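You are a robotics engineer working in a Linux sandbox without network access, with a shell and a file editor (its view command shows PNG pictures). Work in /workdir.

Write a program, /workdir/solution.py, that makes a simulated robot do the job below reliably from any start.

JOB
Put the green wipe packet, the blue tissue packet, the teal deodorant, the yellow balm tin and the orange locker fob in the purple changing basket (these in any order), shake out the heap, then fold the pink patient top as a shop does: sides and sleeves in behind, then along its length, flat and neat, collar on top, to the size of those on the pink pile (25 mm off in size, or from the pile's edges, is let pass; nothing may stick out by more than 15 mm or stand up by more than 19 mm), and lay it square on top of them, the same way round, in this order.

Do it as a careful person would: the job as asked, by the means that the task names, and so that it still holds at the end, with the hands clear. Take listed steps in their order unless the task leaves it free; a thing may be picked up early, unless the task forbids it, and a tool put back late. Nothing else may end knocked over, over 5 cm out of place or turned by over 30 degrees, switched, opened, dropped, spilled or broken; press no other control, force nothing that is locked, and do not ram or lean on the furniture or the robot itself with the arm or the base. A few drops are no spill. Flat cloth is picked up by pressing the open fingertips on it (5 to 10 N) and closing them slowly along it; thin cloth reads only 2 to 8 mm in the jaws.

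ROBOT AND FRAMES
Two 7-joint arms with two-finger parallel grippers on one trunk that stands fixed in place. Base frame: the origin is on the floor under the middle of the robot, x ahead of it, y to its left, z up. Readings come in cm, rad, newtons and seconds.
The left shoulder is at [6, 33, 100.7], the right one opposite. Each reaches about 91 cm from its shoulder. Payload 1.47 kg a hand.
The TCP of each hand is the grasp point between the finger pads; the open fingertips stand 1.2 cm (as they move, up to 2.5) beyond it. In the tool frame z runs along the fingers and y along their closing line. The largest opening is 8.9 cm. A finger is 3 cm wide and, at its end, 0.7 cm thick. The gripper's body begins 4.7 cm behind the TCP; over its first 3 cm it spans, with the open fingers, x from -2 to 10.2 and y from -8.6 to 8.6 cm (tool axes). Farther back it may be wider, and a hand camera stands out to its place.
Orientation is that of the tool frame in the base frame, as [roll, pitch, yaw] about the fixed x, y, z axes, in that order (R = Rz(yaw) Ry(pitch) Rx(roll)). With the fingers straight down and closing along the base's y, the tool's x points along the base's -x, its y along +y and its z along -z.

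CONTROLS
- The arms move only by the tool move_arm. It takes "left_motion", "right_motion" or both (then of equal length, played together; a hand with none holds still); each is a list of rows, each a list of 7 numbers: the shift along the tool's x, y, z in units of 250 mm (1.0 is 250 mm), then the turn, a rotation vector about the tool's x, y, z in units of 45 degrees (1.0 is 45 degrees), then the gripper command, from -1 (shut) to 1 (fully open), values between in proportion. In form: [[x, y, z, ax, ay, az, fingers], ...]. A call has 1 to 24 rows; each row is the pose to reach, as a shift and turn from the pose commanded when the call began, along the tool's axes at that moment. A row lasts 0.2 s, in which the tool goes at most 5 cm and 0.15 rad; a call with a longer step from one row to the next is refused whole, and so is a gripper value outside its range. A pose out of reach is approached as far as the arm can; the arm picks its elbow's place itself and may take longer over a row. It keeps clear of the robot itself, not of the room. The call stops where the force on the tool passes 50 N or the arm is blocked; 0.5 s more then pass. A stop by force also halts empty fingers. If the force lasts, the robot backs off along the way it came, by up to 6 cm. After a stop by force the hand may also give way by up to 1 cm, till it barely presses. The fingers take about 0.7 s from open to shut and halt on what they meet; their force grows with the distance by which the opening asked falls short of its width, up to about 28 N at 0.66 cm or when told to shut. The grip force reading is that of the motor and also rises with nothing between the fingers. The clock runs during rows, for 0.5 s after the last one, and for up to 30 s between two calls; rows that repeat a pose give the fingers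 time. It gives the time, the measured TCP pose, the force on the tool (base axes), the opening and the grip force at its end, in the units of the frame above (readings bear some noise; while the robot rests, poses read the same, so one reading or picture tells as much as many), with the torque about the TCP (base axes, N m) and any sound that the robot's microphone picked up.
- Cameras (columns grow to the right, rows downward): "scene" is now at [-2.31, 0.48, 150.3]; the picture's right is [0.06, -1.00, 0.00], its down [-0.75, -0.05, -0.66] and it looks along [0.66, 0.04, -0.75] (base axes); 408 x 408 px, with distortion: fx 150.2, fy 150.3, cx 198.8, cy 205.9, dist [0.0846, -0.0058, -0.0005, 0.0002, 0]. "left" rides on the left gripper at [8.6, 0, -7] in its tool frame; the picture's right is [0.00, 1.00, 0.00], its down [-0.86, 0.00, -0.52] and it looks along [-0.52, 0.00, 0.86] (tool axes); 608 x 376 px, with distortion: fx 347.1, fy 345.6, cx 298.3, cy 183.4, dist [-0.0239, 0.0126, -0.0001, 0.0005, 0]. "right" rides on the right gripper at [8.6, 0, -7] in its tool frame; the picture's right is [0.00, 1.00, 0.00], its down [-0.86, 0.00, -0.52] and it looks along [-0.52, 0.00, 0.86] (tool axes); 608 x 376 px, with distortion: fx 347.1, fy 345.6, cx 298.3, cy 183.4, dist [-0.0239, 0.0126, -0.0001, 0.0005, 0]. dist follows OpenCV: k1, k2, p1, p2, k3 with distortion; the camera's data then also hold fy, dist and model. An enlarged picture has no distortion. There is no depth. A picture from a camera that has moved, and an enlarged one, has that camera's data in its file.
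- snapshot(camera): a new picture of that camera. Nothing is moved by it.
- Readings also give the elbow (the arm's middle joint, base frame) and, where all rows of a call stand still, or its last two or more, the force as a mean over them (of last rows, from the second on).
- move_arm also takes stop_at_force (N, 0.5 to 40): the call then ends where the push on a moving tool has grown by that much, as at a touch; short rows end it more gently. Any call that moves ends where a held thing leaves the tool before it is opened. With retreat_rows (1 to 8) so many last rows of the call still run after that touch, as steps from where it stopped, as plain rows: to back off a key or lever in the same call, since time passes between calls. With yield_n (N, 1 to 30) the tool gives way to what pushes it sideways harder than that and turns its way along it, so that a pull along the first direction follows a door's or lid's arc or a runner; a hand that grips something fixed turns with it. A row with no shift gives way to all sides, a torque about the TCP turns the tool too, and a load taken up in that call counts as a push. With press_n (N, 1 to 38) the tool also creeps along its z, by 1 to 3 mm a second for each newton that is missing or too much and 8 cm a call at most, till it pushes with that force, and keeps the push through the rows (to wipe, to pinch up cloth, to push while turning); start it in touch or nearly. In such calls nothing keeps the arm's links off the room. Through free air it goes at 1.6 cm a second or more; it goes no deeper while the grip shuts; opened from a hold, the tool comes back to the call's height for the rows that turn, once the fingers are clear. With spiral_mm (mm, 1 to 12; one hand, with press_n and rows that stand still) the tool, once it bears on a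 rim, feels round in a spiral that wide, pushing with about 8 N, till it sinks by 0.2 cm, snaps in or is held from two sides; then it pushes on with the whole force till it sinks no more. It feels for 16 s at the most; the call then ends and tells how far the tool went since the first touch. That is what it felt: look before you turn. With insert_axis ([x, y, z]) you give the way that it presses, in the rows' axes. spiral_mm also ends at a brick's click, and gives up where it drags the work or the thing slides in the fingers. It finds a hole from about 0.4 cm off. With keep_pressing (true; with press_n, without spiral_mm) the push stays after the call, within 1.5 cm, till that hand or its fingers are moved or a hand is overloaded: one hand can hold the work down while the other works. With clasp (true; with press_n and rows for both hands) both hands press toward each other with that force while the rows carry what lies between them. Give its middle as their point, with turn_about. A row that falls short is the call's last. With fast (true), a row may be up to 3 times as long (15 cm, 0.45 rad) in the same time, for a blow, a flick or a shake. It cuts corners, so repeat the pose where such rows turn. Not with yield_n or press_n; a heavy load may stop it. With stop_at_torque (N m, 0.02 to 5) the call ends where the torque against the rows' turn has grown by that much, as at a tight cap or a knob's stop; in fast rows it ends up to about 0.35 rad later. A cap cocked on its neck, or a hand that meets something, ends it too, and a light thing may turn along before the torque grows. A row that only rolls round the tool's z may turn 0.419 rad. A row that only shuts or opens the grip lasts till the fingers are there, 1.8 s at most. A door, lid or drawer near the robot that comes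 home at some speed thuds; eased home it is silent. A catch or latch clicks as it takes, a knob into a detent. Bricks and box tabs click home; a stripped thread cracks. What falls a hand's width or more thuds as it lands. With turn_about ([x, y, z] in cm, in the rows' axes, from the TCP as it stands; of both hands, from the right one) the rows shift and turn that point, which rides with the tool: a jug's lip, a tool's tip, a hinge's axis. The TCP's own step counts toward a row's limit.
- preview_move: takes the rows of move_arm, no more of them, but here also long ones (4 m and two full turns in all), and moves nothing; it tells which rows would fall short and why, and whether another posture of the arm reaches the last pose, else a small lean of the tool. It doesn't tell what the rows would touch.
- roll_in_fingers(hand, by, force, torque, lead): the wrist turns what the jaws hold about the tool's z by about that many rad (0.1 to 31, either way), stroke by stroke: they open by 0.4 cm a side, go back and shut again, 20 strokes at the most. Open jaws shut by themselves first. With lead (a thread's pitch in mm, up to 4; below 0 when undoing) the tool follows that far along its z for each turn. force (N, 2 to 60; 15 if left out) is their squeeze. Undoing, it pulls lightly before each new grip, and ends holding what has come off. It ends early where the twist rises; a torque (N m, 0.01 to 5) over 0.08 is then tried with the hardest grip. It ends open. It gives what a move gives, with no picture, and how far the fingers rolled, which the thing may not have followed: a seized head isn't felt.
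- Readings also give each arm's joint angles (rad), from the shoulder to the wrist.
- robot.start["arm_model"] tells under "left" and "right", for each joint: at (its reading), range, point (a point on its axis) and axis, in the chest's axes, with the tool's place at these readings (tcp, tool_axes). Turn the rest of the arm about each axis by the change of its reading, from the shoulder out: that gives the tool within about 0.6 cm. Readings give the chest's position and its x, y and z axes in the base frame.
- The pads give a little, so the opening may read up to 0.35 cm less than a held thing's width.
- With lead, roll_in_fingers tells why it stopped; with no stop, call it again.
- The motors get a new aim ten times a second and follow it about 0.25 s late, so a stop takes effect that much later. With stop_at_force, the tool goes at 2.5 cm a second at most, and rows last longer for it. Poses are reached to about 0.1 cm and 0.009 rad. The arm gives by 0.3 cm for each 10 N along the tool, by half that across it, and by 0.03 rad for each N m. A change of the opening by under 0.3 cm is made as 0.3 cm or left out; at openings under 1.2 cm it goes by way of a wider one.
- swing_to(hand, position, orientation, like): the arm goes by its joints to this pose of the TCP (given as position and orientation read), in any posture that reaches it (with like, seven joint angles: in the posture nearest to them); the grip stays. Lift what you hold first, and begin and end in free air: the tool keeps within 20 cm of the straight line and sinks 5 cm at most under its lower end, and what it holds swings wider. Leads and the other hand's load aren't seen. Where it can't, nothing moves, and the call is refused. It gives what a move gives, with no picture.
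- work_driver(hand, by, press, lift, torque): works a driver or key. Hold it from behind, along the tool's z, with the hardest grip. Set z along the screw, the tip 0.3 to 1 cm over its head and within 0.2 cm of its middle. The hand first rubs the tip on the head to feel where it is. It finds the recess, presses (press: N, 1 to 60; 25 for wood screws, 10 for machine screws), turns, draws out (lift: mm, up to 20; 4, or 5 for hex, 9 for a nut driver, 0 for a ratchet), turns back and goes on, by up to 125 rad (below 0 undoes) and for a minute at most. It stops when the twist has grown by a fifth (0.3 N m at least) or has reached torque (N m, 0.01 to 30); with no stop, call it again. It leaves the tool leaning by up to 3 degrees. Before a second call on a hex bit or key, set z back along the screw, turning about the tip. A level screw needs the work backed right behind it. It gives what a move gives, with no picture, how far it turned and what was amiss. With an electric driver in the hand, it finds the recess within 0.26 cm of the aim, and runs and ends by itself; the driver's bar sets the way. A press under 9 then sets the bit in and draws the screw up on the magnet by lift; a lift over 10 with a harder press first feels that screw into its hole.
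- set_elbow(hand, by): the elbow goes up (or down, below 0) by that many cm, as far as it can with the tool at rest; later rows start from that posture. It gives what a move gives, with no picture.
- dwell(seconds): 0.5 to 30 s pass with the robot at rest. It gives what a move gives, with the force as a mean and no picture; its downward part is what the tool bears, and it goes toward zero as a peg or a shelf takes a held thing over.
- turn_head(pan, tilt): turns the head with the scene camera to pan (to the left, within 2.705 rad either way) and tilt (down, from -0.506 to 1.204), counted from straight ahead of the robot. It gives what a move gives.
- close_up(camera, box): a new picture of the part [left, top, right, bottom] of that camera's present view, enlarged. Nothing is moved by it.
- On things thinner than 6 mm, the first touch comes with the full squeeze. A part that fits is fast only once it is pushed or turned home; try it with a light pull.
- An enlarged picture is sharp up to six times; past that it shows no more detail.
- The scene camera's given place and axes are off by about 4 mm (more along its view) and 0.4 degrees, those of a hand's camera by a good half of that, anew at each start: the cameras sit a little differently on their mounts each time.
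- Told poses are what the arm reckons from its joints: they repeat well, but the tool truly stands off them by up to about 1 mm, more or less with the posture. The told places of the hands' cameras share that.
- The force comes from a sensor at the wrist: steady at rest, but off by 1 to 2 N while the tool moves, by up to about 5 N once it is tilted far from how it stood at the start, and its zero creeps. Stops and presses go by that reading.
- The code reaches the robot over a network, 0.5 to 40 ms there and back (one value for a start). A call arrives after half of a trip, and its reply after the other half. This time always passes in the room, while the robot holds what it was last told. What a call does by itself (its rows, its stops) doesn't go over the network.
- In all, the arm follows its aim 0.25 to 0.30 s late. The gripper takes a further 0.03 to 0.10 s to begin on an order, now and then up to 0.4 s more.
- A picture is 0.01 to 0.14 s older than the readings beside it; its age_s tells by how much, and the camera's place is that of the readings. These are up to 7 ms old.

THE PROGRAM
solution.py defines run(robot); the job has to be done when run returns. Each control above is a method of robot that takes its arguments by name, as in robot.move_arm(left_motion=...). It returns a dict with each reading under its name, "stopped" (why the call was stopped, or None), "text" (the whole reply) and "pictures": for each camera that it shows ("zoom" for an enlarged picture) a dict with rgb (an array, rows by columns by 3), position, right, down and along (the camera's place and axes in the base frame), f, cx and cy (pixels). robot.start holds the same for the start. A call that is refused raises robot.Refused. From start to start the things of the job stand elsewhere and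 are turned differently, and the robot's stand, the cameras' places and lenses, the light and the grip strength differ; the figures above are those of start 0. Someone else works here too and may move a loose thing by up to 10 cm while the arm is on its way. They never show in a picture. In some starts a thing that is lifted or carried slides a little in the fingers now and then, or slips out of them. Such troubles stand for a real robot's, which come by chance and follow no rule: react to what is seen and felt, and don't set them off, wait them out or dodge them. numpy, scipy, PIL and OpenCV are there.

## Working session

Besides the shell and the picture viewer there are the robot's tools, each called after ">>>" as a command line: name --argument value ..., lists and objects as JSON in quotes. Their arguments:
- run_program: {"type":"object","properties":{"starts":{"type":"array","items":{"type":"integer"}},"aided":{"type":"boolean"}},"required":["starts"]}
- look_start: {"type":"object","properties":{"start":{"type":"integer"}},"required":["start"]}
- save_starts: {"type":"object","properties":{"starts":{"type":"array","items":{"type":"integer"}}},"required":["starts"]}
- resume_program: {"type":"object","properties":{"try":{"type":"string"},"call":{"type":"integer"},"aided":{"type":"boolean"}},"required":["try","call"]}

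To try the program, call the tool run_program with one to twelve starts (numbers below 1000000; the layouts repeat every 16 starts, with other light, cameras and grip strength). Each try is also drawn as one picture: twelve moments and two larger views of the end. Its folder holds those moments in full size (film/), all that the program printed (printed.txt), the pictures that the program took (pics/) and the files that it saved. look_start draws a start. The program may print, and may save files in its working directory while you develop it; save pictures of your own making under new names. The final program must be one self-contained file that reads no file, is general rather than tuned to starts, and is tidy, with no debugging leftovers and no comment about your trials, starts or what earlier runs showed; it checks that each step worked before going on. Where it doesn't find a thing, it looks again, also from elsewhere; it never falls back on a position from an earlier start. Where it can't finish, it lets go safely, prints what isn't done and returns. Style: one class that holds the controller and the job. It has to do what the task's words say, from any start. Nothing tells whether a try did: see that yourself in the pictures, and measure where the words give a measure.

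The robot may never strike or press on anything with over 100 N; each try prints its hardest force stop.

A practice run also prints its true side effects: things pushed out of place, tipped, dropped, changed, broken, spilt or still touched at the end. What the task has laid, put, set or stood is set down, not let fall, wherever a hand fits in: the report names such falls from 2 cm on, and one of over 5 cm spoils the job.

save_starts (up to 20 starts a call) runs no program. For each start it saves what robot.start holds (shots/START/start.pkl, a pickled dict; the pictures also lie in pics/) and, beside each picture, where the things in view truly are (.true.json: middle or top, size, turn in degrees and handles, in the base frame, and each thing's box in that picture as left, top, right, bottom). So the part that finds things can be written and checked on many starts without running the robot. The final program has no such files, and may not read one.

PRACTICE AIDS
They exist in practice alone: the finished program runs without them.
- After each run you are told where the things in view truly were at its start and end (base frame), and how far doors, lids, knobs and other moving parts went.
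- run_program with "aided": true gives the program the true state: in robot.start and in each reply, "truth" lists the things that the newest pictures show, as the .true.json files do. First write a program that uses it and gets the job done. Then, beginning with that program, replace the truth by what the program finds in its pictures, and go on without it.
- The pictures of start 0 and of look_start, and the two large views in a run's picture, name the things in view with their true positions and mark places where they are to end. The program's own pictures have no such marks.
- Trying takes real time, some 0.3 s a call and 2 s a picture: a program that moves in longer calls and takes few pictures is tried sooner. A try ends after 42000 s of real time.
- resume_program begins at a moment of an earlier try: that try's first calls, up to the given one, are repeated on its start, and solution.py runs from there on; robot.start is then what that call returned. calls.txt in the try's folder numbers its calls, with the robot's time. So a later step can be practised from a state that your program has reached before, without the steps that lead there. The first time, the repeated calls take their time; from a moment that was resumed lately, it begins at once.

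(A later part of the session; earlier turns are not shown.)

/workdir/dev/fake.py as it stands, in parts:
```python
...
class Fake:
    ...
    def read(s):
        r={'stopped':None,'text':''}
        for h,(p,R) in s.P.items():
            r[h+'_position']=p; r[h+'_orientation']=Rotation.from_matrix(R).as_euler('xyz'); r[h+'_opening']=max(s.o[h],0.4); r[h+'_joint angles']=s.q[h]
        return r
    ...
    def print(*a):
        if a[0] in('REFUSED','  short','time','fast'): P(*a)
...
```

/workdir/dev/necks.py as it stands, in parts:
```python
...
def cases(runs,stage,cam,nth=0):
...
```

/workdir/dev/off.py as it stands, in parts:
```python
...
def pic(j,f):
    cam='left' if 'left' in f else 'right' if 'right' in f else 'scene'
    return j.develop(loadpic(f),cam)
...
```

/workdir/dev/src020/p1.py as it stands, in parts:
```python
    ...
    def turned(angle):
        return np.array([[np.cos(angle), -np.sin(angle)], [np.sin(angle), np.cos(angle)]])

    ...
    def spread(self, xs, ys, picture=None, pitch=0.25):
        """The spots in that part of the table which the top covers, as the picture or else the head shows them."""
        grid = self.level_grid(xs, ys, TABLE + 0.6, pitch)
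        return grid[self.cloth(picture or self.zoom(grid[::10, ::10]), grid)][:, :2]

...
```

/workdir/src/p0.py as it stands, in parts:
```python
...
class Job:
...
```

```bash
cd /workdir; cat src/p3*
```

```text
    # ---- Handling cloth

    def tip(self, hand):
        point, turn = self.aim[hand]
        return point + FINGER * turn[:, 2]

    def middle(self):
        return (self.tip("left") + self.tip("right")) / 2

    def span(self):
        return np.linalg.norm(self.tip("left") - self.tip("right"))

    def holds(self, hand):
        return self.jaws[hand] == 0 and self.opening(hand) > 0.08

    def check(self, *hands):
        if not all(map(self.holds, hands)):
            raise RuntimeError("the top is not in the fingers")

    def tray_edge(self, x):
        """How far to the left the pile's tray comes, that far ahead."""
        middle, angle = self.pile[:2]
        return middle[1] + 15.5 / np.cos(angle) + (x - middle[0]) * np.tan(angle)

    def pinch(self, **grips):
        """Presses open fingertips on the cloth and closes them along it; a grip is (point under it, orientation)."""
        poses = {}
        for hand, (point, turn) in grips.items():
            poses[hand] = point + 0.9 * UP - 2.3 * turn[:, 2] + 1.5 * np.clip(4 * turn[2, 0], -1, 1) * turn[:, 0], turn
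        if self.go({hand: (point - 3 * axes[:, 2] + 4 * UP, axes, CLOSING[0]) for hand, (point, axes) in poses.items()}, poses):
            down = -sum(turn[2] for _, turn in poses.values())
            self.play({hand: [(*pose, jaws) for jaws in CLOSING] for hand, pose in poses.items()},
                      press_n=7, insert_axis=(down / np.linalg.norm(down)).tolist())
            self.go(self.shifted(1.5 * UP, *poses))
        print('pinch', {hand: (grips[hand][0].round(1).tolist(), self.opening(hand)) for hand in grips})  #D

    def letting_go(self, *hands, jaws=4.0, back=7.0):
        """Legs that open the fingers and draw them back."""
        return ({hand: (self.place(hand), None, jaws) for hand in hands},
                {hand: (self.place(hand) - back * self.aim[hand][1][:, 2] + 2 * UP, None) for hand in hands})

    def aside(self, *hands):
        """A leg that takes empty hands out of the head's view, ready to come back."""
        return {hand: self.at(hand, (52, self.tray_edge(70) + 22 + 40 * SIDE[hand], 104), 6.0, least=10)[hand] for hand in hands}

    def pinch_tips(self, inset, **tips):
        """Pinches the parts of the cloth that stick out farthest; a tip is (the way it points, about where, how near)."""
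        for attempt in range(3):
            ys = [near[1] for _, near, _ in tips.values()]
            spots = self.spread((50.5, 96), (min(ys) - 24, max(ys) + 24))
            spots = spots[~self.within(spots, self.pile, LENGTH + 10, WIDTH + 9) & ~self.within(spots, self.basket, 22, 27)]
            points = {}
            for hand, (way, near, within) in tips.items():
                own = spots[np.linalg.norm(spots - SHOULDER[hand][:2], axis=1) < 84]
                if len(own) < 100:
                    raise RuntimeError("the top lies out of reach")
                reach = own @ self.way(way)[:2] - 3 * np.maximum(np.linalg.norm(own - near, axis=1) - within, 0)
                end = own[np.argmin(np.linalg.norm(own - own[reach > reach.max() - 0.6].mean(0), axis=1))]
                points[hand] = np.append(own[np.linalg.norm(own - end, axis=1) < inset + 2 * attempt].mean(0), TABLE)
                print('tip', hand, near, end)  #D
            lean = max(self.lean(hand, point + 3 * UP, 10, 61) for hand, point in points.items())
            self.pinch(**{hand: (point, self.tool(self.bearing(hand, point), lean)) for hand, point in points.items()})
            tips = {hand: tip for hand, tip in tips.items() if not self.holds(hand)}
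            if not tips:
                return
            self.go(*self.letting_go(*tips), self.aside(*tips))
            self.straighten(*tips, beyond=0.4)
        raise RuntimeError("the top could not be pinched")

    def shake(self, *hands, rest=7):
        lifts = [-7, 0] * 3 + [0] * rest
        self.play({hand: [(self.place(hand) + lift * UP, self.aim[hand][1], 0.0) for lift in lifts] for hand in hands}, fast=True)
        self.check(*hands)

    def hanging(self, *hands):
        """The top's outline as it hangs, from right to left: each y and how far it hangs below the fingertips there."""
        tips = np.array([self.tip(hand) for hand in hands])
        x, _, z = tips.mean(0)
        y, drop = np.meshgrid(np.arange(tips[:, 1].min() - 20, tips[:, 1].max() + 20, 0.5), np.arange(0, z - TABLE + 4, 0.5), indexing="ij")
        grid = np.dstack([np.full_like(y, x), y, z - drop])
        depths = (self.cloth(self.zoom(grid[::10, ::10]), grid) * drop).max(1)
        print('outline', hands, round(self.span(), 1), depths[2::6].round().astype(int))  #D
        return y[:, 0], depths

    def apart(self, span, x, y, z, least=30):
        """A leg that holds the hands side by side."""
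        return {hand: self.at(hand, (x, y + side * span / 2, z), least=least)[hand] for hand, side in SIDE.items()}

    def part(self, by):
        """Moves the hands, which stand side by side, that much farther apart."""
        self.go({hand: (self.place(hand) + (0, side * by / 2, 0), None) for hand, side in SIDE.items()})
        self.check(*SIDE)

    def stretch(self, most, step, pull):
        """Parts the hands until the cloth between them is taut, with about that pull."""
        slack = self.force("right")[1] - self.force("left")[1]
        while self.span() < most:
            self.part(step)
            felt = (self.force("right")[1] - self.force("left")[1] - slack) / 2
            print('stretch', round(self.span(), 1), round(felt, 1))  #D
            if felt > 1.1:
                if abs(pull - felt) > 0.5:
                    self.part(np.clip((pull - felt) / 1.3, -0.8 * step, 1.0))
                return

    # ---- Shaking the heap out

    def hang(self, hand):
        """Lifts the top by one hand, the other letting go, shakes it and gives its length."""
        other, side = OTHER[hand], SIDE[hand]
        y = 12 if hand == "right" else self.tray_edge(70) + 15
        if self.holds(other):
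            self.go({**self.at(hand, (70, y + 8 * side, 118), least=30), **self.at(other, (74, y - 22 * side, 108), least=30)})
            self.grip(**{other: WIDE})
        else:
            self.go(self.at(hand, (70, y, 110), least=30))
        self.go({**self.at(hand, (63, y, 149)), **self.parked(other)})
        self.straighten(other)
        self.shake(hand)
        return self.hanging(hand)[1].max()

    def hand_over(self, hand, length):
        """Trails the lowest tip on the table and pinches it with the other hand."""
        heading = 37 if hand == "left" else -45
        start = np.array([66.5, self.place(hand)[1], min(TABLE + length + 2, 149)])
        self.go(self.at(hand, start, limit=63), self.at(hand, start + 21 * self.way(heading) - 17 * UP, limit=63), step=3.5)
        self.check(hand)
        self.pinch_tips(4, **{OTHER[hand]: (heading + 180, (start + 3 * self.way(heading))[:2], 14)})

    def take_diagonal(self):
        """Passes the top from hand to hand by its lowest tip until they hold two far ends; gives their distance."""
        hand = max(SIDE, key=self.holds)
        free = [OTHER[hand]] if self.holds(hand) else list(SIDE)
        self.go(*self.letting_go(*free), self.parked(*free))
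        self.straighten(*free, beyond=0.3)
        if not self.holds(hand):
            self.pinch_tips(4, left=(143, np.array([76.0, 12.0]), 18))
        for passes in range(6):
            length = self.hang(hand)
            self.hand_over(hand, length)
            hand = OTHER[hand]
            if passes and length > 58:
                return length
        raise RuntimeError("the top does not hang out to its length")

    def hold_up(self, span):
        """Holds the top up taut between the hands, shakes it and gives its outline."""
        y = self.tray_edge(60) + 26
        self.go(self.apart(min(span, max(self.span(), 30)), 70, y, 112), self.apart(span, 62, y, 142, least=60))
        self.stretch(82, 2.8, 0.8)
        self.shake(*SIDE)
        return self.hanging(*SIDE)

    def trail(self, tip, depth, goal):
        """Legs that lower the hanging top so that its part at y = tip lies stretched toward the robot at y = goal."""
        span, y, z = self.place("left")[1] - self.place("right")[1], goal + self.middle()[1] - tip, TABLE + depth + 3
        return self.apart(span - 1.5, 66, y, z), self.apart(span - 4, 84, y, max(z - 17, 89))

    def take_next_corner(self, ys, depths):
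        """Moves one hand to the hanging tip that lies at the same end of the top as the other hand's; gives a safe span."""
        offsets = ys - self.middle()[1]
        steps = (depths[:-8] - depths[8:]) * np.sign(offsets[4:-4]) * (abs(offsets[4:-4]) < self.span() / 2 - 4)
        if self.span() > 53 and steps.max() > 15:  # a sleeve's notch points to the hand that has the hem
            side = -np.sign(offsets[steps.argmax() + 4])
            best, span = np.argmax((depths - 0.8 * side * offsets) * (depths > 20)), 44
        else:  # the top hangs lowest on the side of the hand to be kept
            side = 1 if offsets[depths > depths.max() - 10].mean() > 0 else -1
            best, span = np.argmax(depths), 30 if self.span() > 53 else 44
        keeper, mover = ("left", "right") if side > 0 else ("right", "left")
        goal = np.array([70, self.tray_edge(70) + 18])
        y = goal[1] + side * max(abs(self.tip(keeper)[1] - ys[best]) - 6, 24)
        print('next corner', keeper, steps.max(), offsets[best], depths[best], span)  #D
        self.go(*self.trail(ys[best], depths[best], goal[1]),
                {**self.at(keeper, (84, y, 90), least=30), **self.at(mover, (86, y - side * (self.span() - 16), 86), least=30)}, step=3.5)
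        self.go(*self.letting_go(mover), self.aside(mover))
        self.check(keeper)
        self.straighten(mover)
        self.pinch_tips(4, **{mover: (180, goal, 11)})
        return span

    def flip(self, ys, depths):
        """Lays the hanging top down and takes it by the two corners of its lower end; gives a safe span."""
        y = self.tray_edge(70) + 27
        low = ys[depths > depths.max() - 9].mean()
        self.go(*self.trail(low, depths.max(), y), self.apart(min(self.span() - 4, 44), 85, y, 86), step=3.5)
        self.go(*self.letting_go(*SIDE, jaws=6.0), self.apart(64, 62, y, 106, least=10))
        self.straighten(*SIDE, beyond=0.3)
        self.pinch_tips(5.5, **{hand: (180 - 45 * side, np.array([69, y + 20 * side]), 13) for hand, side in SIDE.items()})
        return self.span() - 3

    def take_hem(self):
        """Gets the top to hang open by the two corners of its hem."""
        span, end = min(self.take_diagonal() - 12, 56), None
        for _ in range(7):
            ys, depths = self.hold_up(span)
            wide = self.span() > 53
            evenness = np.sum(depths > depths.max() - 9) / np.sum(depths > depths.max() - 25)
            square = evenness > (0.85 if wide else 0.7)
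            print('hold', end, round(self.span(), 1), round(evenness, 2), np.sum(depths > depths.max() - 25) / 2, depths.max())  #D
            if end == "hem" and square and not wide:
                return
            if square or end == "neck":
                # Only the sleeves span so wide. Corners that were kept are twisted, so the hem is always taken afresh.
                end = "hem" if wide or end == "neck" else "neck"
                span = self.flip(ys, depths)
            else:
                end = None
                span = self.take_next_corner(ys, depths)
        raise RuntimeError("the hem's corners were not found")

    def lay_out(self):
        """Throws the top out flat on the table, neck ahead, and draws its hem to the near edge."""
        span, y = self.place("left")[1] - self.place("right")[1] - 0.5, self.tray_edge(60) + 25
        legs = [self.apart(span, x, y, z, least=np.interp(z, (86, 132), (10, 62))) for x, z in FLING]
        for _ in range(3):
            self.go(legs[0], rest=2)
            self.straighten(*SIDE, beyond=0.5)
            self.go(*legs[1:], step=14.8)
            self.go(self.apart(span, 53, self.tray_edge(56) + 6.5 + WIDTH / 2, 82, least=20), step=3)
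            self.check(*SIDE)
            spots = self.spread((54, 128), (y - 39, y + 35), pitch=0.4)
            neck = np.percentile(spots[abs(spots[:, 1] - np.median(spots[:, 1])) < 12, 0], 99.5)
            print('laid out', neck, len(spots) * 0.16, [np.sum(abs(spots[:, 0] - x) < 2) * 0.04 for x in range(60, 112, 8)])  #D
            if neck > 103:
                return
        raise RuntimeError("the top does not lie flat")
```

```bash
cd /workdir; cat src/p4*; cat src/p5*; cat dev/r1.py dev/x3.py dev/views.py dev/build.py dev/dbg.py
```

```text
    # ---- Folding

    def look_at_cloth(self, hand, spot, height=102):
        """A picture from above the spot, and the spots round it that the top covers."""
        picture = self.look_down(hand, spot, height)
        return picture, self.spread((spot[0] - 22, spot[0] + 22), (spot[1] - 30, spot[1] + 30), picture, 0.2)

    def pinch_folds(self, heading, **grips):
        """Pinches up front and back in ridges along the heading; a grip is (point, lean, shift for another try)."""
        for attempt, thickness in enumerate((0.3, 0.3, 0.1)):
            self.pinch(**{hand: (np.add(point, attempt * np.append(shift, 0)), self.tool(heading, lean))
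                          for hand, (point, lean, shift) in grips.items()})
            grips = {hand: grip for hand, grip in grips.items() if not self.holds(hand) or self.opening(hand) < thickness}
            if not grips:
                return
            self.go(*self.letting_go(*grips, jaws=6.0, back=3))
        raise RuntimeError("the top could not be pinched")

    def holding(self, hand, point, heading, least=10.0):
        """The pose that has the fingertips at the point and the fold between them along the heading."""
        turn = self.outward(hand, point - FINGER * self.outward(hand, point, least)[:, 2], least, 63, ridge=heading)
        return point - FINGER * turn[:, 2], turn

    def line(self, x, y, z, heading, least=0.0):
        """A leg that brings the middle of the fold between the hands there, the fold along the heading."""
        return {hand: self.holding(hand, (x, y, z) + along * self.way(heading), heading, least) for hand, along in self.fold.items()}

    def note_fold(self, front):
        self.fold = {front: self.span() / 2, OTHER[front]: -self.span() / 2}

    def shoulder(self, neck):
        """Where the fold of the side to the right of the neck is taken."""
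        return np.append(neck[0] + self.turned(neck[1]) @ (-4.9, -WIDTH / 2), TABLE)

    def take_side(self):
        """Takes the fold of the right side at the hem and the shoulder; tells if the top lies face up."""
        y = self.middle()[1] - WIDTH / 2
        self.go(*self.letting_go("right"), self.shifted((0, -4, -2), "left"))
        hem = self.edge(self.look_at_cloth("right", (58, y + 3), 96)[1], np.array([60, y]), -AHEAD)
        self.pinch_folds(0, right=((max(hem[0] + 3, 51), y, TABLE), 0, 1.5 * AHEAD))
        shift = np.array([28 - self.place("right")[0], 8, 0])
        self.go(self.shifted(4 * UP, "right"),
                {"right": (self.place("right") + shift + 6 * UP, None), "left": (self.place("left") + shift, self.tool(20, -25))}, step=3)
        self.check("right")
        self.go(*self.letting_go("left"), self.at("left", (46, 40, 104), least=10))
        self.straighten("left")
        guess = np.array([80, self.tip("right")[1] + WIDTH / 2])
        picture, spots = self.look_at_cloth("left", guess - 2)
        neck = self.find_neck(spots, guess, 0, 17)
        if neck[2] > 0.7:
            raise RuntimeError("the neck is not at the top's far end")
        front = self.neckline(picture, neck, TABLE + 0.5)
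        print('neck', neck, 'front', front, 'hem', hem)  #D
        shoulder = self.shoulder(neck)
        self.pinch_folds(0, left=(shoulder, self.lean("left", shoulder + 3 * UP, 15, 61) + 3, -1.5 * AHEAD))
        return front > 0.5

    def turn_side(self, y):
        """Lifts the top by the fold of its side and turns that to lie from right to left, the shoulder left."""
        self.note_fold("left")
        start, legs = self.middle(), []
        for heading, z in ((0, 90), (15, 106), (35, 118), (60, 123), (90, 124)):
            part = heading / 90
            legs.append(self.line(start[0] + (72 - start[0]) * part ** 2, start[1] + (y - start[1]) * part, z, heading, 30 * part))
        self.go(*legs)
        self.hang_side()

    def hang_side(self):
        self.check(*SIDE)
        self.stretch(63, 1.6, 2.3)
        self.note_fold("left")
        self.shake(*SIDE)
        self.hanging(*SIDE)

    def lying(self, xs, y, over):
        """A leg that holds the side's fold that far over the table at the shoulder, and over the pile at the hem."""
        return {hand: self.holding(hand, np.array([x, y + self.fold[hand], floor + over]), 90)
                for hand, x, floor in zip(SIDE, xs, (TABLE, PILE_TOP))}

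    def turn_over(self):
        """Lays the top down toward the robot, which turns it face up, and takes the fold of its other side."""
        y = self.tray_edge(74) - 10 + self.fold["left"]
        self.go(self.line(84, y, 122, 90), self.line(85, y, 112, 90), self.lying((50.5, 48.5), y, 1.7), step=3.5)
        self.part(-1.5)
        guess, hem = self.tip("left")[:2] + (11, 5), self.tip("right")[:2] + (WIDTH - 3, 1.5)
        self.go(*self.letting_go(*SIDE, back=12), self.aside(*SIDE))
        self.straighten(*SIDE, beyond=0.3)
        self.look_down("right", hem, 104)  #D
        self.go(self.aside("right"))  #D
        neck = self.find_neck(self.look_at_cloth("left", guess + (5, -4))[1], guess, 90, 12)
        print('turn over', guess, neck, hem)  #D
        if neck[2] > 0.7:
            raise RuntimeError("the neck is not where it should be")
        self.pinch_folds(90, left=(self.shoulder(neck), 0, -1.5 * LEFT), right=((*hem, PILE_TOP), 0, 2 * LEFT))
        self.note_fold("left")
        self.go(self.line(72, y + 2, 92, 90), self.line(72, y + 4, 124, 90))
        self.hang_side()

    def fold_sides(self):
        """Lays the hanging top down so that both sides and sleeves end under it; gives where its length is to be folded."""
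        crease = max(self.tray_edge(56), self.tray_edge(76)) + 8.5
        y = crease + LENGTH - 5.5 - self.fold["left"]
        self.go(self.line(76, y, 124, 90), self.line(74, y, TABLE + 45, 90), self.line(43, y, TABLE + 26, 90, 10),
                self.line(55, y, TABLE + 24, 90, 10), self.lying((74, 74), y, 2.5), step=3.5)
        for _ in range(3):  # drawing the upper fold away rolls the lower one after it by half as much
            self.check(*SIDE)
            spots = self.spread((46, 72), (crease - 4, crease + 32))
            lacks = []
            for station in (crease + 26, crease + 1):
                far = np.interp(station, *np.array([self.tip("right"), self.tip("left")]).T[1::-1]) + 1.8
                lacks.append(WIDTH - far + self.edge(spots, np.array([70, station]), -AHEAD)[0])
            print('lacks', lacks)  #D
            pulls = {"left": lacks[0], "right": 1.5 * lacks[1] - 0.5 * lacks[0] - 0.5}
            if max(pulls.values()) < 0.6:
                break
            self.go({hand: self.holding(hand, self.tip(hand) + (min(max(1.8 * pull, 0), 82 - self.tip(hand)[0]), 0, 0), 90)
                     for hand, pull in pulls.items()}, step=2)
        self.go({hand: (self.place(hand) - (0, 0.8 * side, 0.8), None) for hand, side in SIDE.items()})
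        self.go(*self.letting_go(*SIDE, jaws=3.0, back=10), self.aside(*SIDE))
        return crease

    def take_crease(self, crease, inset=4.0):
        """Pinches the strip where it is to be folded, through both of its flaps, and peels it off the table."""
        self.straighten(*SIDE, beyond=0.3)
        picture, spots = self.look_at_cloth("left", (68, crease + 15), 110)
        crease = np.percentile(spots[:, 1], 99.8) - LENGTH - 0.3
        near, far = np.array([[self.edge(spots, np.array([68, crease + along]), way)[0] for along in range(2, 31, 7)] for way in (-AHEAD, AHEAD)])
        print('strip', crease, near, far)  #D
        self.go(self.at("left", (48, crease + 16, 96), least=20))
        lean = self.lean("right", (far[0] - inset, crease, TABLE + 3), 12, 62.5)
        self.slant = {"left": max(lean + 14, 32), "right": lean}  # the left hand ducks under the right arm
        self.pinch_folds(0, left=((near[0] + inset, crease, TABLE), self.slant["left"], AHEAD),
                         right=((far[0] - inset, crease, TABLE), lean, -AHEAD))
        self.note_fold("right")
        self.fold = {hand: along + 0.25 * np.sign(along) for hand, along in self.fold.items()}
        x = self.middle()[0]
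        self.go(self.crease_at(x, crease + 4, TABLE + 7, 0), self.crease_at(x - 2, crease + 14, TABLE + 22, -10),
                self.crease_at(x - 5, crease + 17, TABLE + 38, -35), step=3)
        self.check(*SIDE)
        self.zoom([(x, crease - 10, 120), (x, crease + 45, TABLE)])  #D

    def crease_at(self, x, y, z, heading, least=0):
        """A leg that brings the crease's middle there. The hands only pitch about the crease, as far as their reach asks."""
        leg = {}
        for hand, along in self.fold.items():
            for pitch in range(least, 76):
                turn = Rotation.from_euler("ZX", [heading, pitch], degrees=True).as_matrix() @ self.tool(0, self.slant[hand])
                point = (x, y, z) + along * self.way(heading) - FINGER * turn[:, 2]
                leg[hand] = point, turn
                if self.wrist_distance(hand, point, turn) < 63.3:
                    break
        return leg

    def over_pile(self, ahead, height, least=20):
        """A leg that holds the crease square to the pile, that far past its near edge and that high over it."""
        middle, angle = self.pile[:2]
        return self.crease_at(*middle + self.turned(angle) @ (ahead - LENGTH / 2, -0.6), PILE_TOP + height, np.degrees(angle) - 90, least)

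    def lay_on_pile(self, swing=SWING):
        self.go(self.over_pile(*swing[0]), rest=3, step=3.5)
        self.straighten(*SIDE, beyond=0.3)
        self.zoom([(*self.pile[0] - 26, 120), (*self.pile[0] + 26, TABLE)])  #D
        self.go(*[self.over_pile(*row) for row in swing[1:]], step=14.8)
        self.zoom([(*self.pile[0] - 26, TABLE), (*self.pile[0] + 26, TABLE)])  #D
        self.go(self.over_pile(6, 9), self.over_pile(2.6, 2.3, 48), step=2.5)
        self.check(*SIDE)
        self.zoom([(*self.pile[0] - 26, TABLE), (*self.pile[0] + 26, TABLE)])  #D
        self.go(*self.letting_go(*SIDE, jaws=2.5))
        self.go(self.shifted(12 * UP, *SIDE), self.aside(*SIDE))
        self.straighten("right", beyond=0.3)

    def fold_top(self):
        self.take_hem()
        self.lay_out()
        self.fold_laid()

    def fold_laid(self):
        face_up = self.take_side()
        self.turn_side(self.tray_edge(70) + 14)
        if not face_up:
            self.turn_over()
        self.take_crease(self.fold_sides())
        self.lay_on_pile()

    # ---- The job

    def work(self):
        self.get_ready()
        self.survey()
        for name in ITEMS:
            if not self.stow(name):
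                print(f"Not done: the {name} is not in the basket.")
        for _ in range(3):
            try:
                return self.fold_top()
            except (RuntimeError, self.robot.Refused) as trouble:
                print(f"Starting over: {trouble}.")


def run(robot):
    Job(robot).work()
def run(robot):
    j = resumed(robot, left=30.93, right=-30.93)
    crease = j.fold_sides()
    CLOSING[:] = [7.5, 7.5, 6.4, 5.3, 4.2, 3.1, 2.0, 0]
    j.take_crease(crease, 4.0)
    j.lay_on_pile()
    views(j)
    c, a = j.pile[:2]; turn = j.tool(np.degrees(a), 10)
    at = lambda u, v, z: {'right': ((*(c + j.turned(a) @ (u - 18, v)), z), turn, 4.5)}
    for v in (9, 0, -9):
        j.go(at(2.5, v, 87), at(2.5, v, PILE_TOP + 2.3 + 0.9)); print('pat', j.force('right'))
        j.go(at(2.5, v, 87))
    views(j)
class Late(Exception): pass
def run(robot):
    robot = Spy(robot); j = Job(robot); play = j.play
    def limited(paths, **kw):
        if robot.t > 520: raise Late()
        return play(paths, **kw)
    j.play = limited
    for name in ('hang', 'hand_over', 'hold_up', 'take_next_corner', 'flip', 'lay_out', 'take_side', 'turn_side', 'turn_over', 'fold_sides', 'take_crease', 'lay_on_pile'):
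        def wrap(f, name=name):
            def g(*a):
                print('==', name, 'after call', robot.n, 't', robot.t, 'STATE', repr(dict(pile=(j.pile[0].tolist(), float(j.pile[1])), basket=(j.basket[0].tolist(), float(j.basket[1])), jaws=j.jaws, fold={h: float(v) for h, v in j.fold.items()}, head=Rotation.from_matrix(j.head_error).as_rotvec().tolist())))
                return f(*a)
            return g
        setattr(j, name, wrap(getattr(j, name)))
    try: j.work()
    except Late: print('LATE')
def views(j):
    print('== views'); j.zoom([(*j.pile[0] - 26, TABLE), (*j.pile[0] + 26, TABLE)])
    for dy in (-7, 7):
        j.go({'right': ((j.pile[0][0] - 4, j.pile[0][1] + dy, 110), j.tool(0, 27), WIDE)}); j.snapshot('right')
#!/usr/bin/env python3
# usage: build.py [--final] [extra dev files...]   joins src/p*.py into solution.py
import sys, glob, re, py_compile
args = sys.argv[1:]; final = '--final' in args; args = [a for a in args if a != '--final']
parts = [open(f).read() for f in sorted(glob.glob('/workdir/src/p*.py'))]
text = ''.join(parts).replace('#CONSTANTS\n', open('/workdir/src/constants.txt').read())
if final: text = ''.join(l for l in text.splitlines(True) if not l.rstrip().endswith('#D'))
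for a in args: text += '\n' + open('/workdir/dev/' + a).read()
open('/workdir/solution.py', 'w').write(text); py_compile.compile('/workdir/solution.py', doraise=True); print(len(text.splitlines()), 'lines')

import time
_log = open('log.txt', 'w')
def print(*a):
    _log.write(' '.join(map(str, a))+'\n'); _log.flush()
np.set_printoptions(precision=1, suppress=True, linewidth=250)
class Spy:
    def __init__(s, robot):
        s._r = robot; s.start = robot.start; s.Refused = robot.Refused; s.n = 0; s.truth = {}; s.t0 = time.time(); s.t = 0
    def __getattr__(s, name):
        f = getattr(s._r, name)
        def call(**kw):
            r = f(**kw); s.n += 1; msg = ''
            for t in r.get('truth') or []:
                if t['name'] != 'folded pink top' or t['centre'][2] > 76.5: s.truth[t['name']] = t
                if t['name'] == 'pink patient top': msg += ' TRUTH '+str({k: v for k, v in t.items() if k in ('own_corners', 'neck', 'top_z', 'lies_open', 'corners')})
            if 'time' in r:
                rows = max(len(kw.get(h+'_motion', [])) for h in ('left', 'right'))
                msg += f" t {r['time']} late {r['time']-s.t-rows*0.2-0.5:.1f}"; s.t = r['time']
                for h in ('left', 'right'):
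                    if h+'_motion' in kw or kw.get('hand') == h:
                        msg += f" | {h[0]} {np.array(r[h+'_position'])} F {np.array(r[h+'_contact_force'])} o {r[h+'_opening']} j {np.array(r[h+'_joint angles'])}"
                msg += ' '+' '.join(l for l in r['text'].split('\n') if not l.startswith(('time', 'left_', 'right_', 'chest', 'head', 'left joints', 'right joints')))[:260]
            print(f'#{s.n} {time.time()-s.t0:.0f}s {name}{msg}')
            return r
        return call
```

```bash
cd /workdir; cat dev/necks.py dev/off.py dev/idx.py; ls runs; ls runs/020_start214 | head; ls runs/020_start214/pics | wc -l
```

```text
exec(open('/workdir/dev/off.py').read())
from idx import *
import builtins
def state(idx):
    for d in idx:
        if 'STATE' in d['line']: return ast.literal_eval(d['line'].split('STATE ')[1])
def jobfor(run):
    idx=index(run); j=job(); S=state(idx); j.pile=(np.array(S['pile'][0]),S['pile'][1]); j.basket=(np.array(S['basket'][0]),S['basket'][1])
    j.head_error=Rotation.from_rotvec(S['head']).as_matrix(); seen=set()
    for d in idx:
        if 'file' in d:
            cam='left' if 'left' in d['file'] else 'right' if 'right' in d['file'] else 'scene'
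            if cam not in seen: seen.add(cam); pic(j,d['file'])
            if len(seen)==3: break
    return j,idx
def rect(j,f,xs,ys,z=74.6,pitch=0.1):
    p=pic(j,f); g=j.level_grid(xs,ys,z,pitch); im=cv2.remap(cv2.imread(f),j.project(p,g).astype(np.float32),None,cv2.INTER_LINEAR)
    return np.ascontiguousarray(im[::-1,::-1]), lambda q:(int((ys[1]-q[1])/pitch),int((xs[1]-q[0])/pitch))
def cases(runs,stage,cam,nth=0):
    for run in runs:
        j,idx=jobfor(run)
        for i,d in enumerate(idx):
            if d['line'].startswith('== '+stage):
                got=[]; truth=None
                for e in idx[i+1:]:
                    if e['line'].startswith('=='): break
                    truth=e.get('truth',truth)
                    if 'file' in e and cam in os.path.basename(e['file']): got.append((e,truth))
                if len(got)>nth: yield run,j,got[nth][0],got[nth][1]
if __name__=='__main__':
    ims=[]
    for run,j,d,T in cases(sorted(glob.glob('/workdir/runs/020_start*')),'take_side','left'):
        n=T['neck']; im,px=rect(j,d['file'],(n[0]-30,n[0]+10),(n[1]-30,n[1]+30),pitch=0.1)
        cv2.circle(im,px(n),3,(0,0,255),-1)
        for c in T['own_corners'][2:]: cv2.circle(im,px(c),3,(255,0,0),-1)
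        h=T['own_corners']; cv2.putText(im,f"{run[-3:]} #{d['n']} {'front' if h[0][1]>h[1][1] else 'back'} {n}",(3,13),0,0.45,(0,255,255),1); ims.append(im)
    while len(ims)%3: ims.append(ims[0]*0)
    cv2.imwrite('/tmp/m.png',np.vstack([np.hstack(ims[i:i+3]) for i in range(0,len(ims),3)]))
import sys, importlib.util, subprocess, json, glob, os, re, ast, pickle
sys.path.insert(0,'/workdir/dev')
from util import *
np.set_printoptions(precision=2,suppress=True,linewidth=220)
parts=''.join(open(f).read() for f in sorted(glob.glob('/workdir/src/p*.py'))).replace('#CONSTANTS\n', open('/workdir/src/constants.txt').read())
exec(compile(parts,'job','exec'))
def job():
    j=Job.__new__(Job); j.table_tint={}; j.head_error=np.eye(3); return j
def pic(j,f):
    cam='left' if 'left' in f else 'right' if 'right' in f else 'scene'
    return j.develop(loadpic(f),cam)
def layout(s):
    T={}
    for f in glob.glob(f'/workdir/shots/{s%16}/pics/*.true.json'):
        for t in json.load(open(f))['things']: T.setdefault(t['name'],t)
    return T
import re, glob, os, sys, ast, numpy as np
def index(run):
    """list of dicts for every log line; picture calls get 'file'"""
    files = sorted(f for f in glob.glob(run + '/pics/*.png') if not os.path.basename(f).startswith('000'))
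    out = []; k = len(files) - len(re.findall(r'^#\d+ \d+s (?:snapshot|close_up)', open(run + '/log.txt').read(), re.M)); k = max(k, 0)
    for l in open(run + '/log.txt'):
        l = l.rstrip('\n'); d = dict(line=l)
        m = re.match(r'#(\d+) (\d+)s (\w+)', l)
        if m:
            d.update(n=int(m[1]), real=int(m[2]), call=m[3])
            t = re.search(r"TRUTH (\{.*?\})", l)
            if t: d['truth'] = ast.literal_eval(t[1])
            for h in 'lr':
                p = re.search(r'\| %s \[(.*?)\] F \[(.*?)\] o ([\d.]+)' % h, l)
                if p: d[h] = np.array(p[1].split(), float); d[h + 'F'] = np.array(p[2].split(), float); d[h + 'o'] = float(p[3])
            t = re.search(r' t ([\d.]+) late', l)
            if t: d['t'] = float(t[1])
            if m[3] in ('snapshot', 'close_up') and k < len(files): d['file'] = files[k]; k += 1
        out.append(d)
    return out
def before(idx, prefix):
    res = []; last = None
    for d in idx:
        if 'file' in d: last = d
        if d['line'].startswith(prefix): res.append((last, d['line']))
    return res
def montage(items, out, cols, H):
    import cv2
    ims = []
    for f, label in items:
        im = cv2.imread(f); im = cv2.resize(im, (int(im.shape[1] * H / im.shape[0]), H), interpolation=cv2.INTER_AREA)
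        cv2.putText(im, label, (3, 13), 0, 0.42, (0, 255, 255), 1); ims.append(im)
    rows = [np.hstack(ims[i:i + cols]) for i in range(0, len(ims), cols)]
    W = max(r.shape[1] for r in rows)
    cv2.imwrite(out, np.vstack([np.pad(r, ((0, 0), (0, W - r.shape[1]), (0, 0))) for r in rows]))
002_start1
003_start0
004_start0
005_start0
006_start0
007_start0
009_start0
009_start16
009_start32
009_start48
010_start0
011_start0
011_start16
011_start32
011_start48
012_start100
012_start101
012_start102
012_start103
012_start104
012_start105
012_start106
012_start107
012_start108
012_start109
012_start110
012_start111
013_start0
013_start1
013_start11
013_start12
013_start14
013_start15
013_start2
013_start3
013_start4
013_start5
013_start8
013_start9
014_start14
014_start5
015_start14
015_start5
016_start200
016_start201
016_start202
016_start203
016_start204
016_start205
016_start206
016_start207
016_start208
016_start209
016_start210
016_start211
017_start201
017_start203
017_start204
017_start206
018_start201
018_start203
018_start204
018_start206
019_start206
020_start212
020_start213
020_start214
020_start215
020_start216
020_start217
020_start218
020_start219
020_start220
020_start221
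020_start222
020_start223
021_start5
022_start5
023_start5
024_start213
025_start213
calls.txt
film
film.png
log.txt
pics
printed.txt
solution.py
100
```

```bash
cd /workdir/dev; python3 necks.py
```

```text
(no output)
```

View /tmp/m.png

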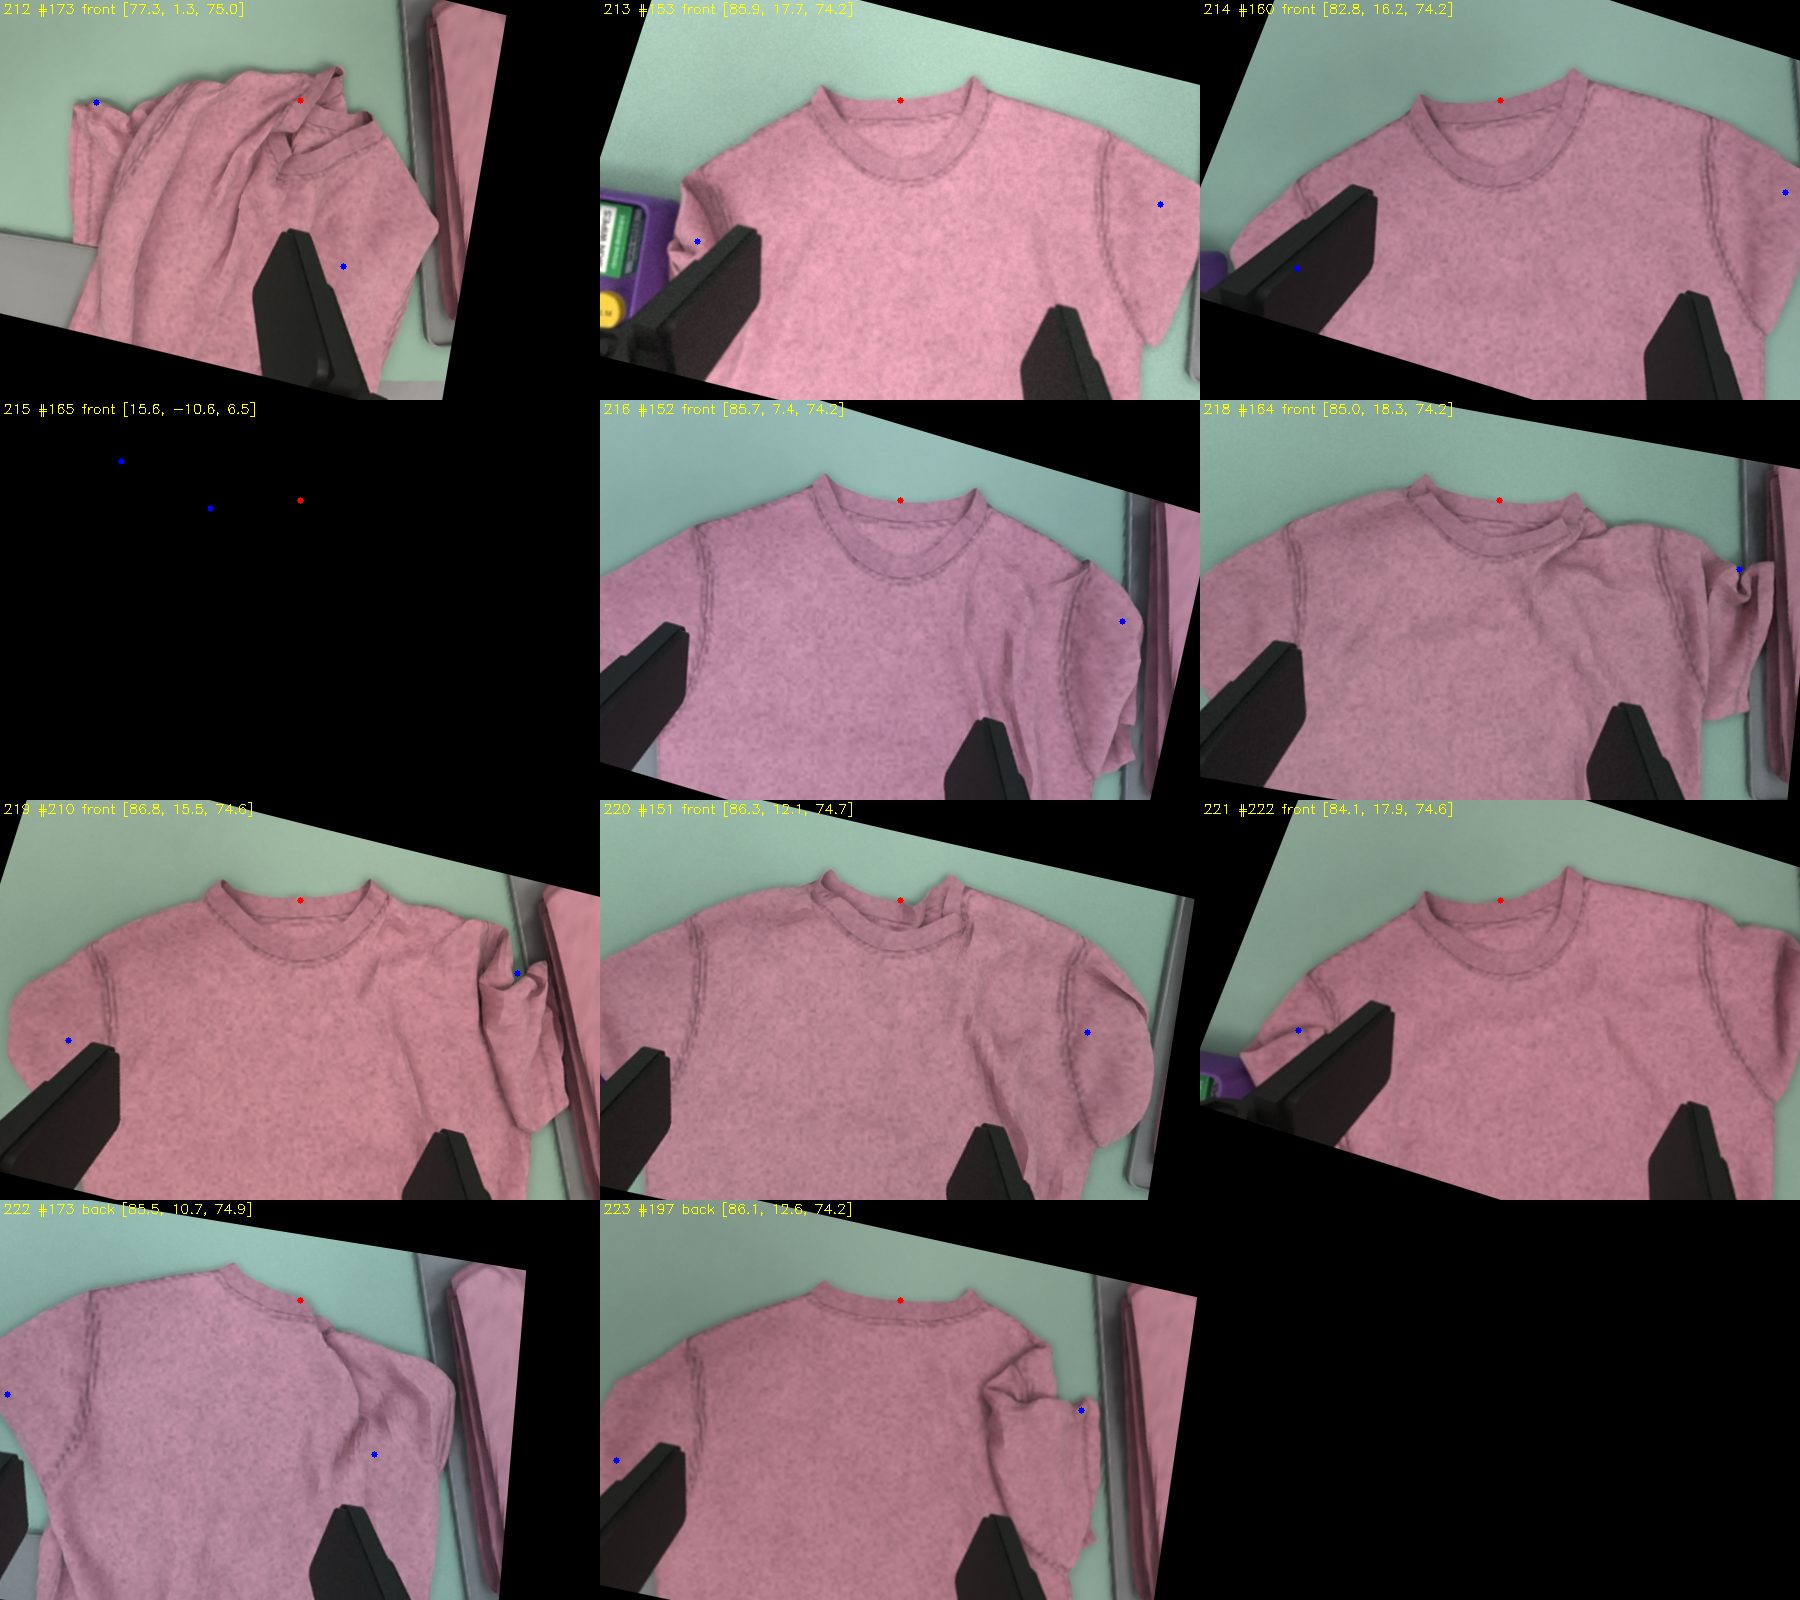

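```bash
cd /workdir/dev; cat > neck2.py <<'EOF'
exec(open('/workdir/dev/necks.py').read().split("if __name__")[0])
data=[]
for stage,nth in (('take_side',0),('turn_over',0)):
  for run,j,d,T in cases(sorted(glob.glob('/workdir/runs/020_start*')),stage,'left',nth):
    n=np.array(T['neck'])
    if n[2]<70: continue
    p=pic(j,d['file'])
    try: spots=j.spread((n[0]-28,n[0]+22),(n[1]-30,n[1]+30),p,0.2)
    except Exception as e: print(run,e); continue
    data.append((run[-3:],stage,n,spots,d['file'],T,j.table_tint,j.pile))
pickle.dump(data,open('/tmp/necks.pkl','wb'))
for name,stage,n,spots,f,T,_,_ in data:
    if stage!='take_side': continue
    loc=spots-n[:2]
    # horns
    hs=[]
    for s in (1,-1):
        m=abs(loc[:,1]*s-7.6)<2
        q=loc[m]; hs.append(q[q[:,0]>q[:,0].max()-0.25].mean(0))
    a=np.arctan2(-(hs[0]-hs[1])[0],(hs[0]-hs[1])[1]); mid=(hs[0]+hs[1])/2
    R=Job.turned(a); l=(loc-mid)@R
    xs=np.r_[0,2,4,5,6,6.5,7,7.5,8,8.5,9,9.5,10,12,14,16,18,20]
    print(name,'ang',round(np.degrees(a),1),'mid',mid,'w',np.linalg.norm(hs[0]-hs[1]).round(1))
    for s in (1,-1): print('   ',np.array([l[abs(l[:,1]*s-x)<0.15,0].max() for x in xs]).round(1))
print(xs)
EOF
python3 neck2.py
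```

```text
212 ang -17.9 mid [ 0.47 -0.21] w 12.9
    [ 2.   1.6  0.9  0.6  0.3  0.2 -0.4 -1.2 -1.4 -1.6 -1.7 -1.6 -1.8 -3.1 -5.2 -7.3 -6.9 -7.5]Traceback (most recent call last):
  File "/workdir/dev/neck2.py", line 24, in <module>
    for s in (1,-1): print('   ',np.array([l[abs(l[:,1]*s-x)<0.15,0].max() for x in xs]).round(1))
                                           ~~~~~~~~~~~~~~~~~~~~~~~~~~~~~^^
    return umr_maximum(a, axis, None, out, keepdims, initial, where)
ValueError: zero-size array to reduction operation maximum which has no identity
```

```bash
cd /workdir/dev; sed -i 's/<0.15,0\].max() for/<0.15,0].max(initial=-50) for/' neck2.py; python3 neck2.py
```

```text
212 ang -17.9 mid [ 0.47 -0.21] w 12.9
    [ 2.   1.6  0.9  0.6  0.3  0.2 -0.4 -1.2 -1.4 -1.6 -1.7 -1.6 -1.8 -3.1 -5.2 -7.3 -6.9 -7.5]
    [  2.    3.3   1.2  -0.4   0.    0.1   0.1  -0.   -0.3  -0.9  -1.4  -1.4  -1.9  -3.6  -5.9 -10.3 -50.  -50. ]
213 ang 3.8 mid [1.37 0.12] w 15.1
    [-1.6 -1.4 -1.3 -1.  -0.6 -0.3 -0.1  0.1  0.2 -0.6 -1.2 -1.5 -1.7 -2.6 -3.5 -4.9 -5.6 -6.9]
    [-1.6 -1.5 -1.2 -1.1 -0.8 -0.6 -0.   0.1 -0.1 -0.7 -1.2 -1.4 -1.6 -2.4 -3.1 -4.  -4.8 -5.7]
214 ang 9.8 mid [1.38 0.07] w 15.4
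    [-1.6 -1.5 -1.3 -0.9 -0.7 -0.7 -0.2  0.1  0.2 -0.3 -0.9 -1.2 -1.5 -2.2 -3.  -3.7 -4.6 -5.3]
    [-1.6 -1.3 -1.1 -0.8 -0.6 -0.5 -0.2  0.2  0.1 -0.6 -1.1 -1.4 -1.7 -2.5 -3.4 -4.3 -5.5 -6.4]
216 ang -5.3 mid [ 1.38 -0.  ] w 15.1
    [-1.8 -1.6 -1.3 -1.  -0.7 -0.4 -0.   0.1 -0.1 -0.6 -1.  -1.5 -1.7 -2.7 -3.5 -4.5 -5.3 -6.1]
    [-1.8 -1.6 -1.2 -1.1 -0.8 -0.6 -0.1  0.1 -0.  -0.6 -1.2 -1.5 -1.9 -2.5 -3.3 -4.1 -5.5 -5.9]
218 ang -6.9 mid [1.18 0.02] w 14.9
    [-1.6 -1.4 -1.3 -1.  -0.7 -0.4  0.2  0.1 -0.1 -0.6 -1.1 -1.3 -1.6 -2.  -2.9 -3.9 -4.8 -5.8]
    [-1.6 -1.5 -1.3 -1.  -0.6 -0.6 -0.1  0.1  0.2 -0.6 -1.1 -1.4 -1.6 -2.5 -2.1 -2.1 -2.2 -2.6]
219 ang -0.0 mid [1.48 0.32] w 15.0
    [-1.3 -1.5 -1.1 -0.9 -0.7 -0.5  0.1  0.1  0.1 -0.5 -0.7 -1.5 -1.7 -2.3 -2.9 -3.7 -4.5 -5.7]
    [-1.3 -1.5 -1.1 -0.9 -0.7 -0.3  0.1  0.1 -0.1 -0.5 -0.9 -1.1 -1.5 -2.1 -2.5 -3.1 -3.7 -4.1]
220 ang -3.7 mid [2.27 0.67] w 12.7
    [-2.5 -2.2 -1.3 -1.  -0.   0.1 -0.3 -0.9 -1.2 -1.4 -1.7 -1.9 -1.9 -2.  -2.8 -3.5 -4.2 -5.4]
    [-2.5 -2.9 -1.  -0.3  0.3 -0.1 -0.2 -0.6 -0.8 -0.9 -1.1 -1.3 -1.4 -1.9 -2.6 -3.5 -4.1 -5.2]
221 ang 9.6 mid [1.68 0.09] w 14.4
    [-1.9 -1.8 -1.4 -1.1 -0.7 -0.4  0.1  0.2 -0.3 -0.9 -1.2 -1.3 -1.4 -2.3 -3.4 -3.9 -4.8 -5.6]
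    [-1.9 -1.8 -1.4 -0.9 -0.5 -0.2  0.2  0.1 -0.4 -0.9 -1.2 -1.5 -1.8 -2.5 -3.2 -4.  -4.7 -5.7]
222 ang -29.2 mid [-0.24  0.46] w 14.4
    [  0.3   0.1  -0.1  -0.2  -0.1   0.    0.3  -0.   -0.7  -1.2  -1.8  -2.   -2.3  -3.9  -5.4  -7.3  -8.8 -11. ]
    [ 0.3 -0.  -0.2 -0.6 -0.2  0.   0.   0.1  0.2  0.2  0.2  0.3  0.3  0.6  1.1 -1.4 -3.9 -6.5]
223 ang -3.1 mid [1.08 0.15] w 14.7
    [-1.3 -1.2 -0.9 -0.8 -0.4 -0.2  0.1  0.1 -0.1 -0.5 -1.2 -1.4 -1.6 -2.3 -3.  -4.  -4.9 -5.8]
    [ -1.3  -1.4  -1.3  -1.2  -1.   -0.5  -0.1   0.1  -0.2  -0.6  -1.2  -1.4  -1.5  -2.4  -4.1  -7.8 -10.7 -10. ]
[ 0.   2.   4.   5.   6.   6.5  7.   7.5  8.   8.5  9.   9.5 10.  12.  14.  16.  18.  20. ]
```

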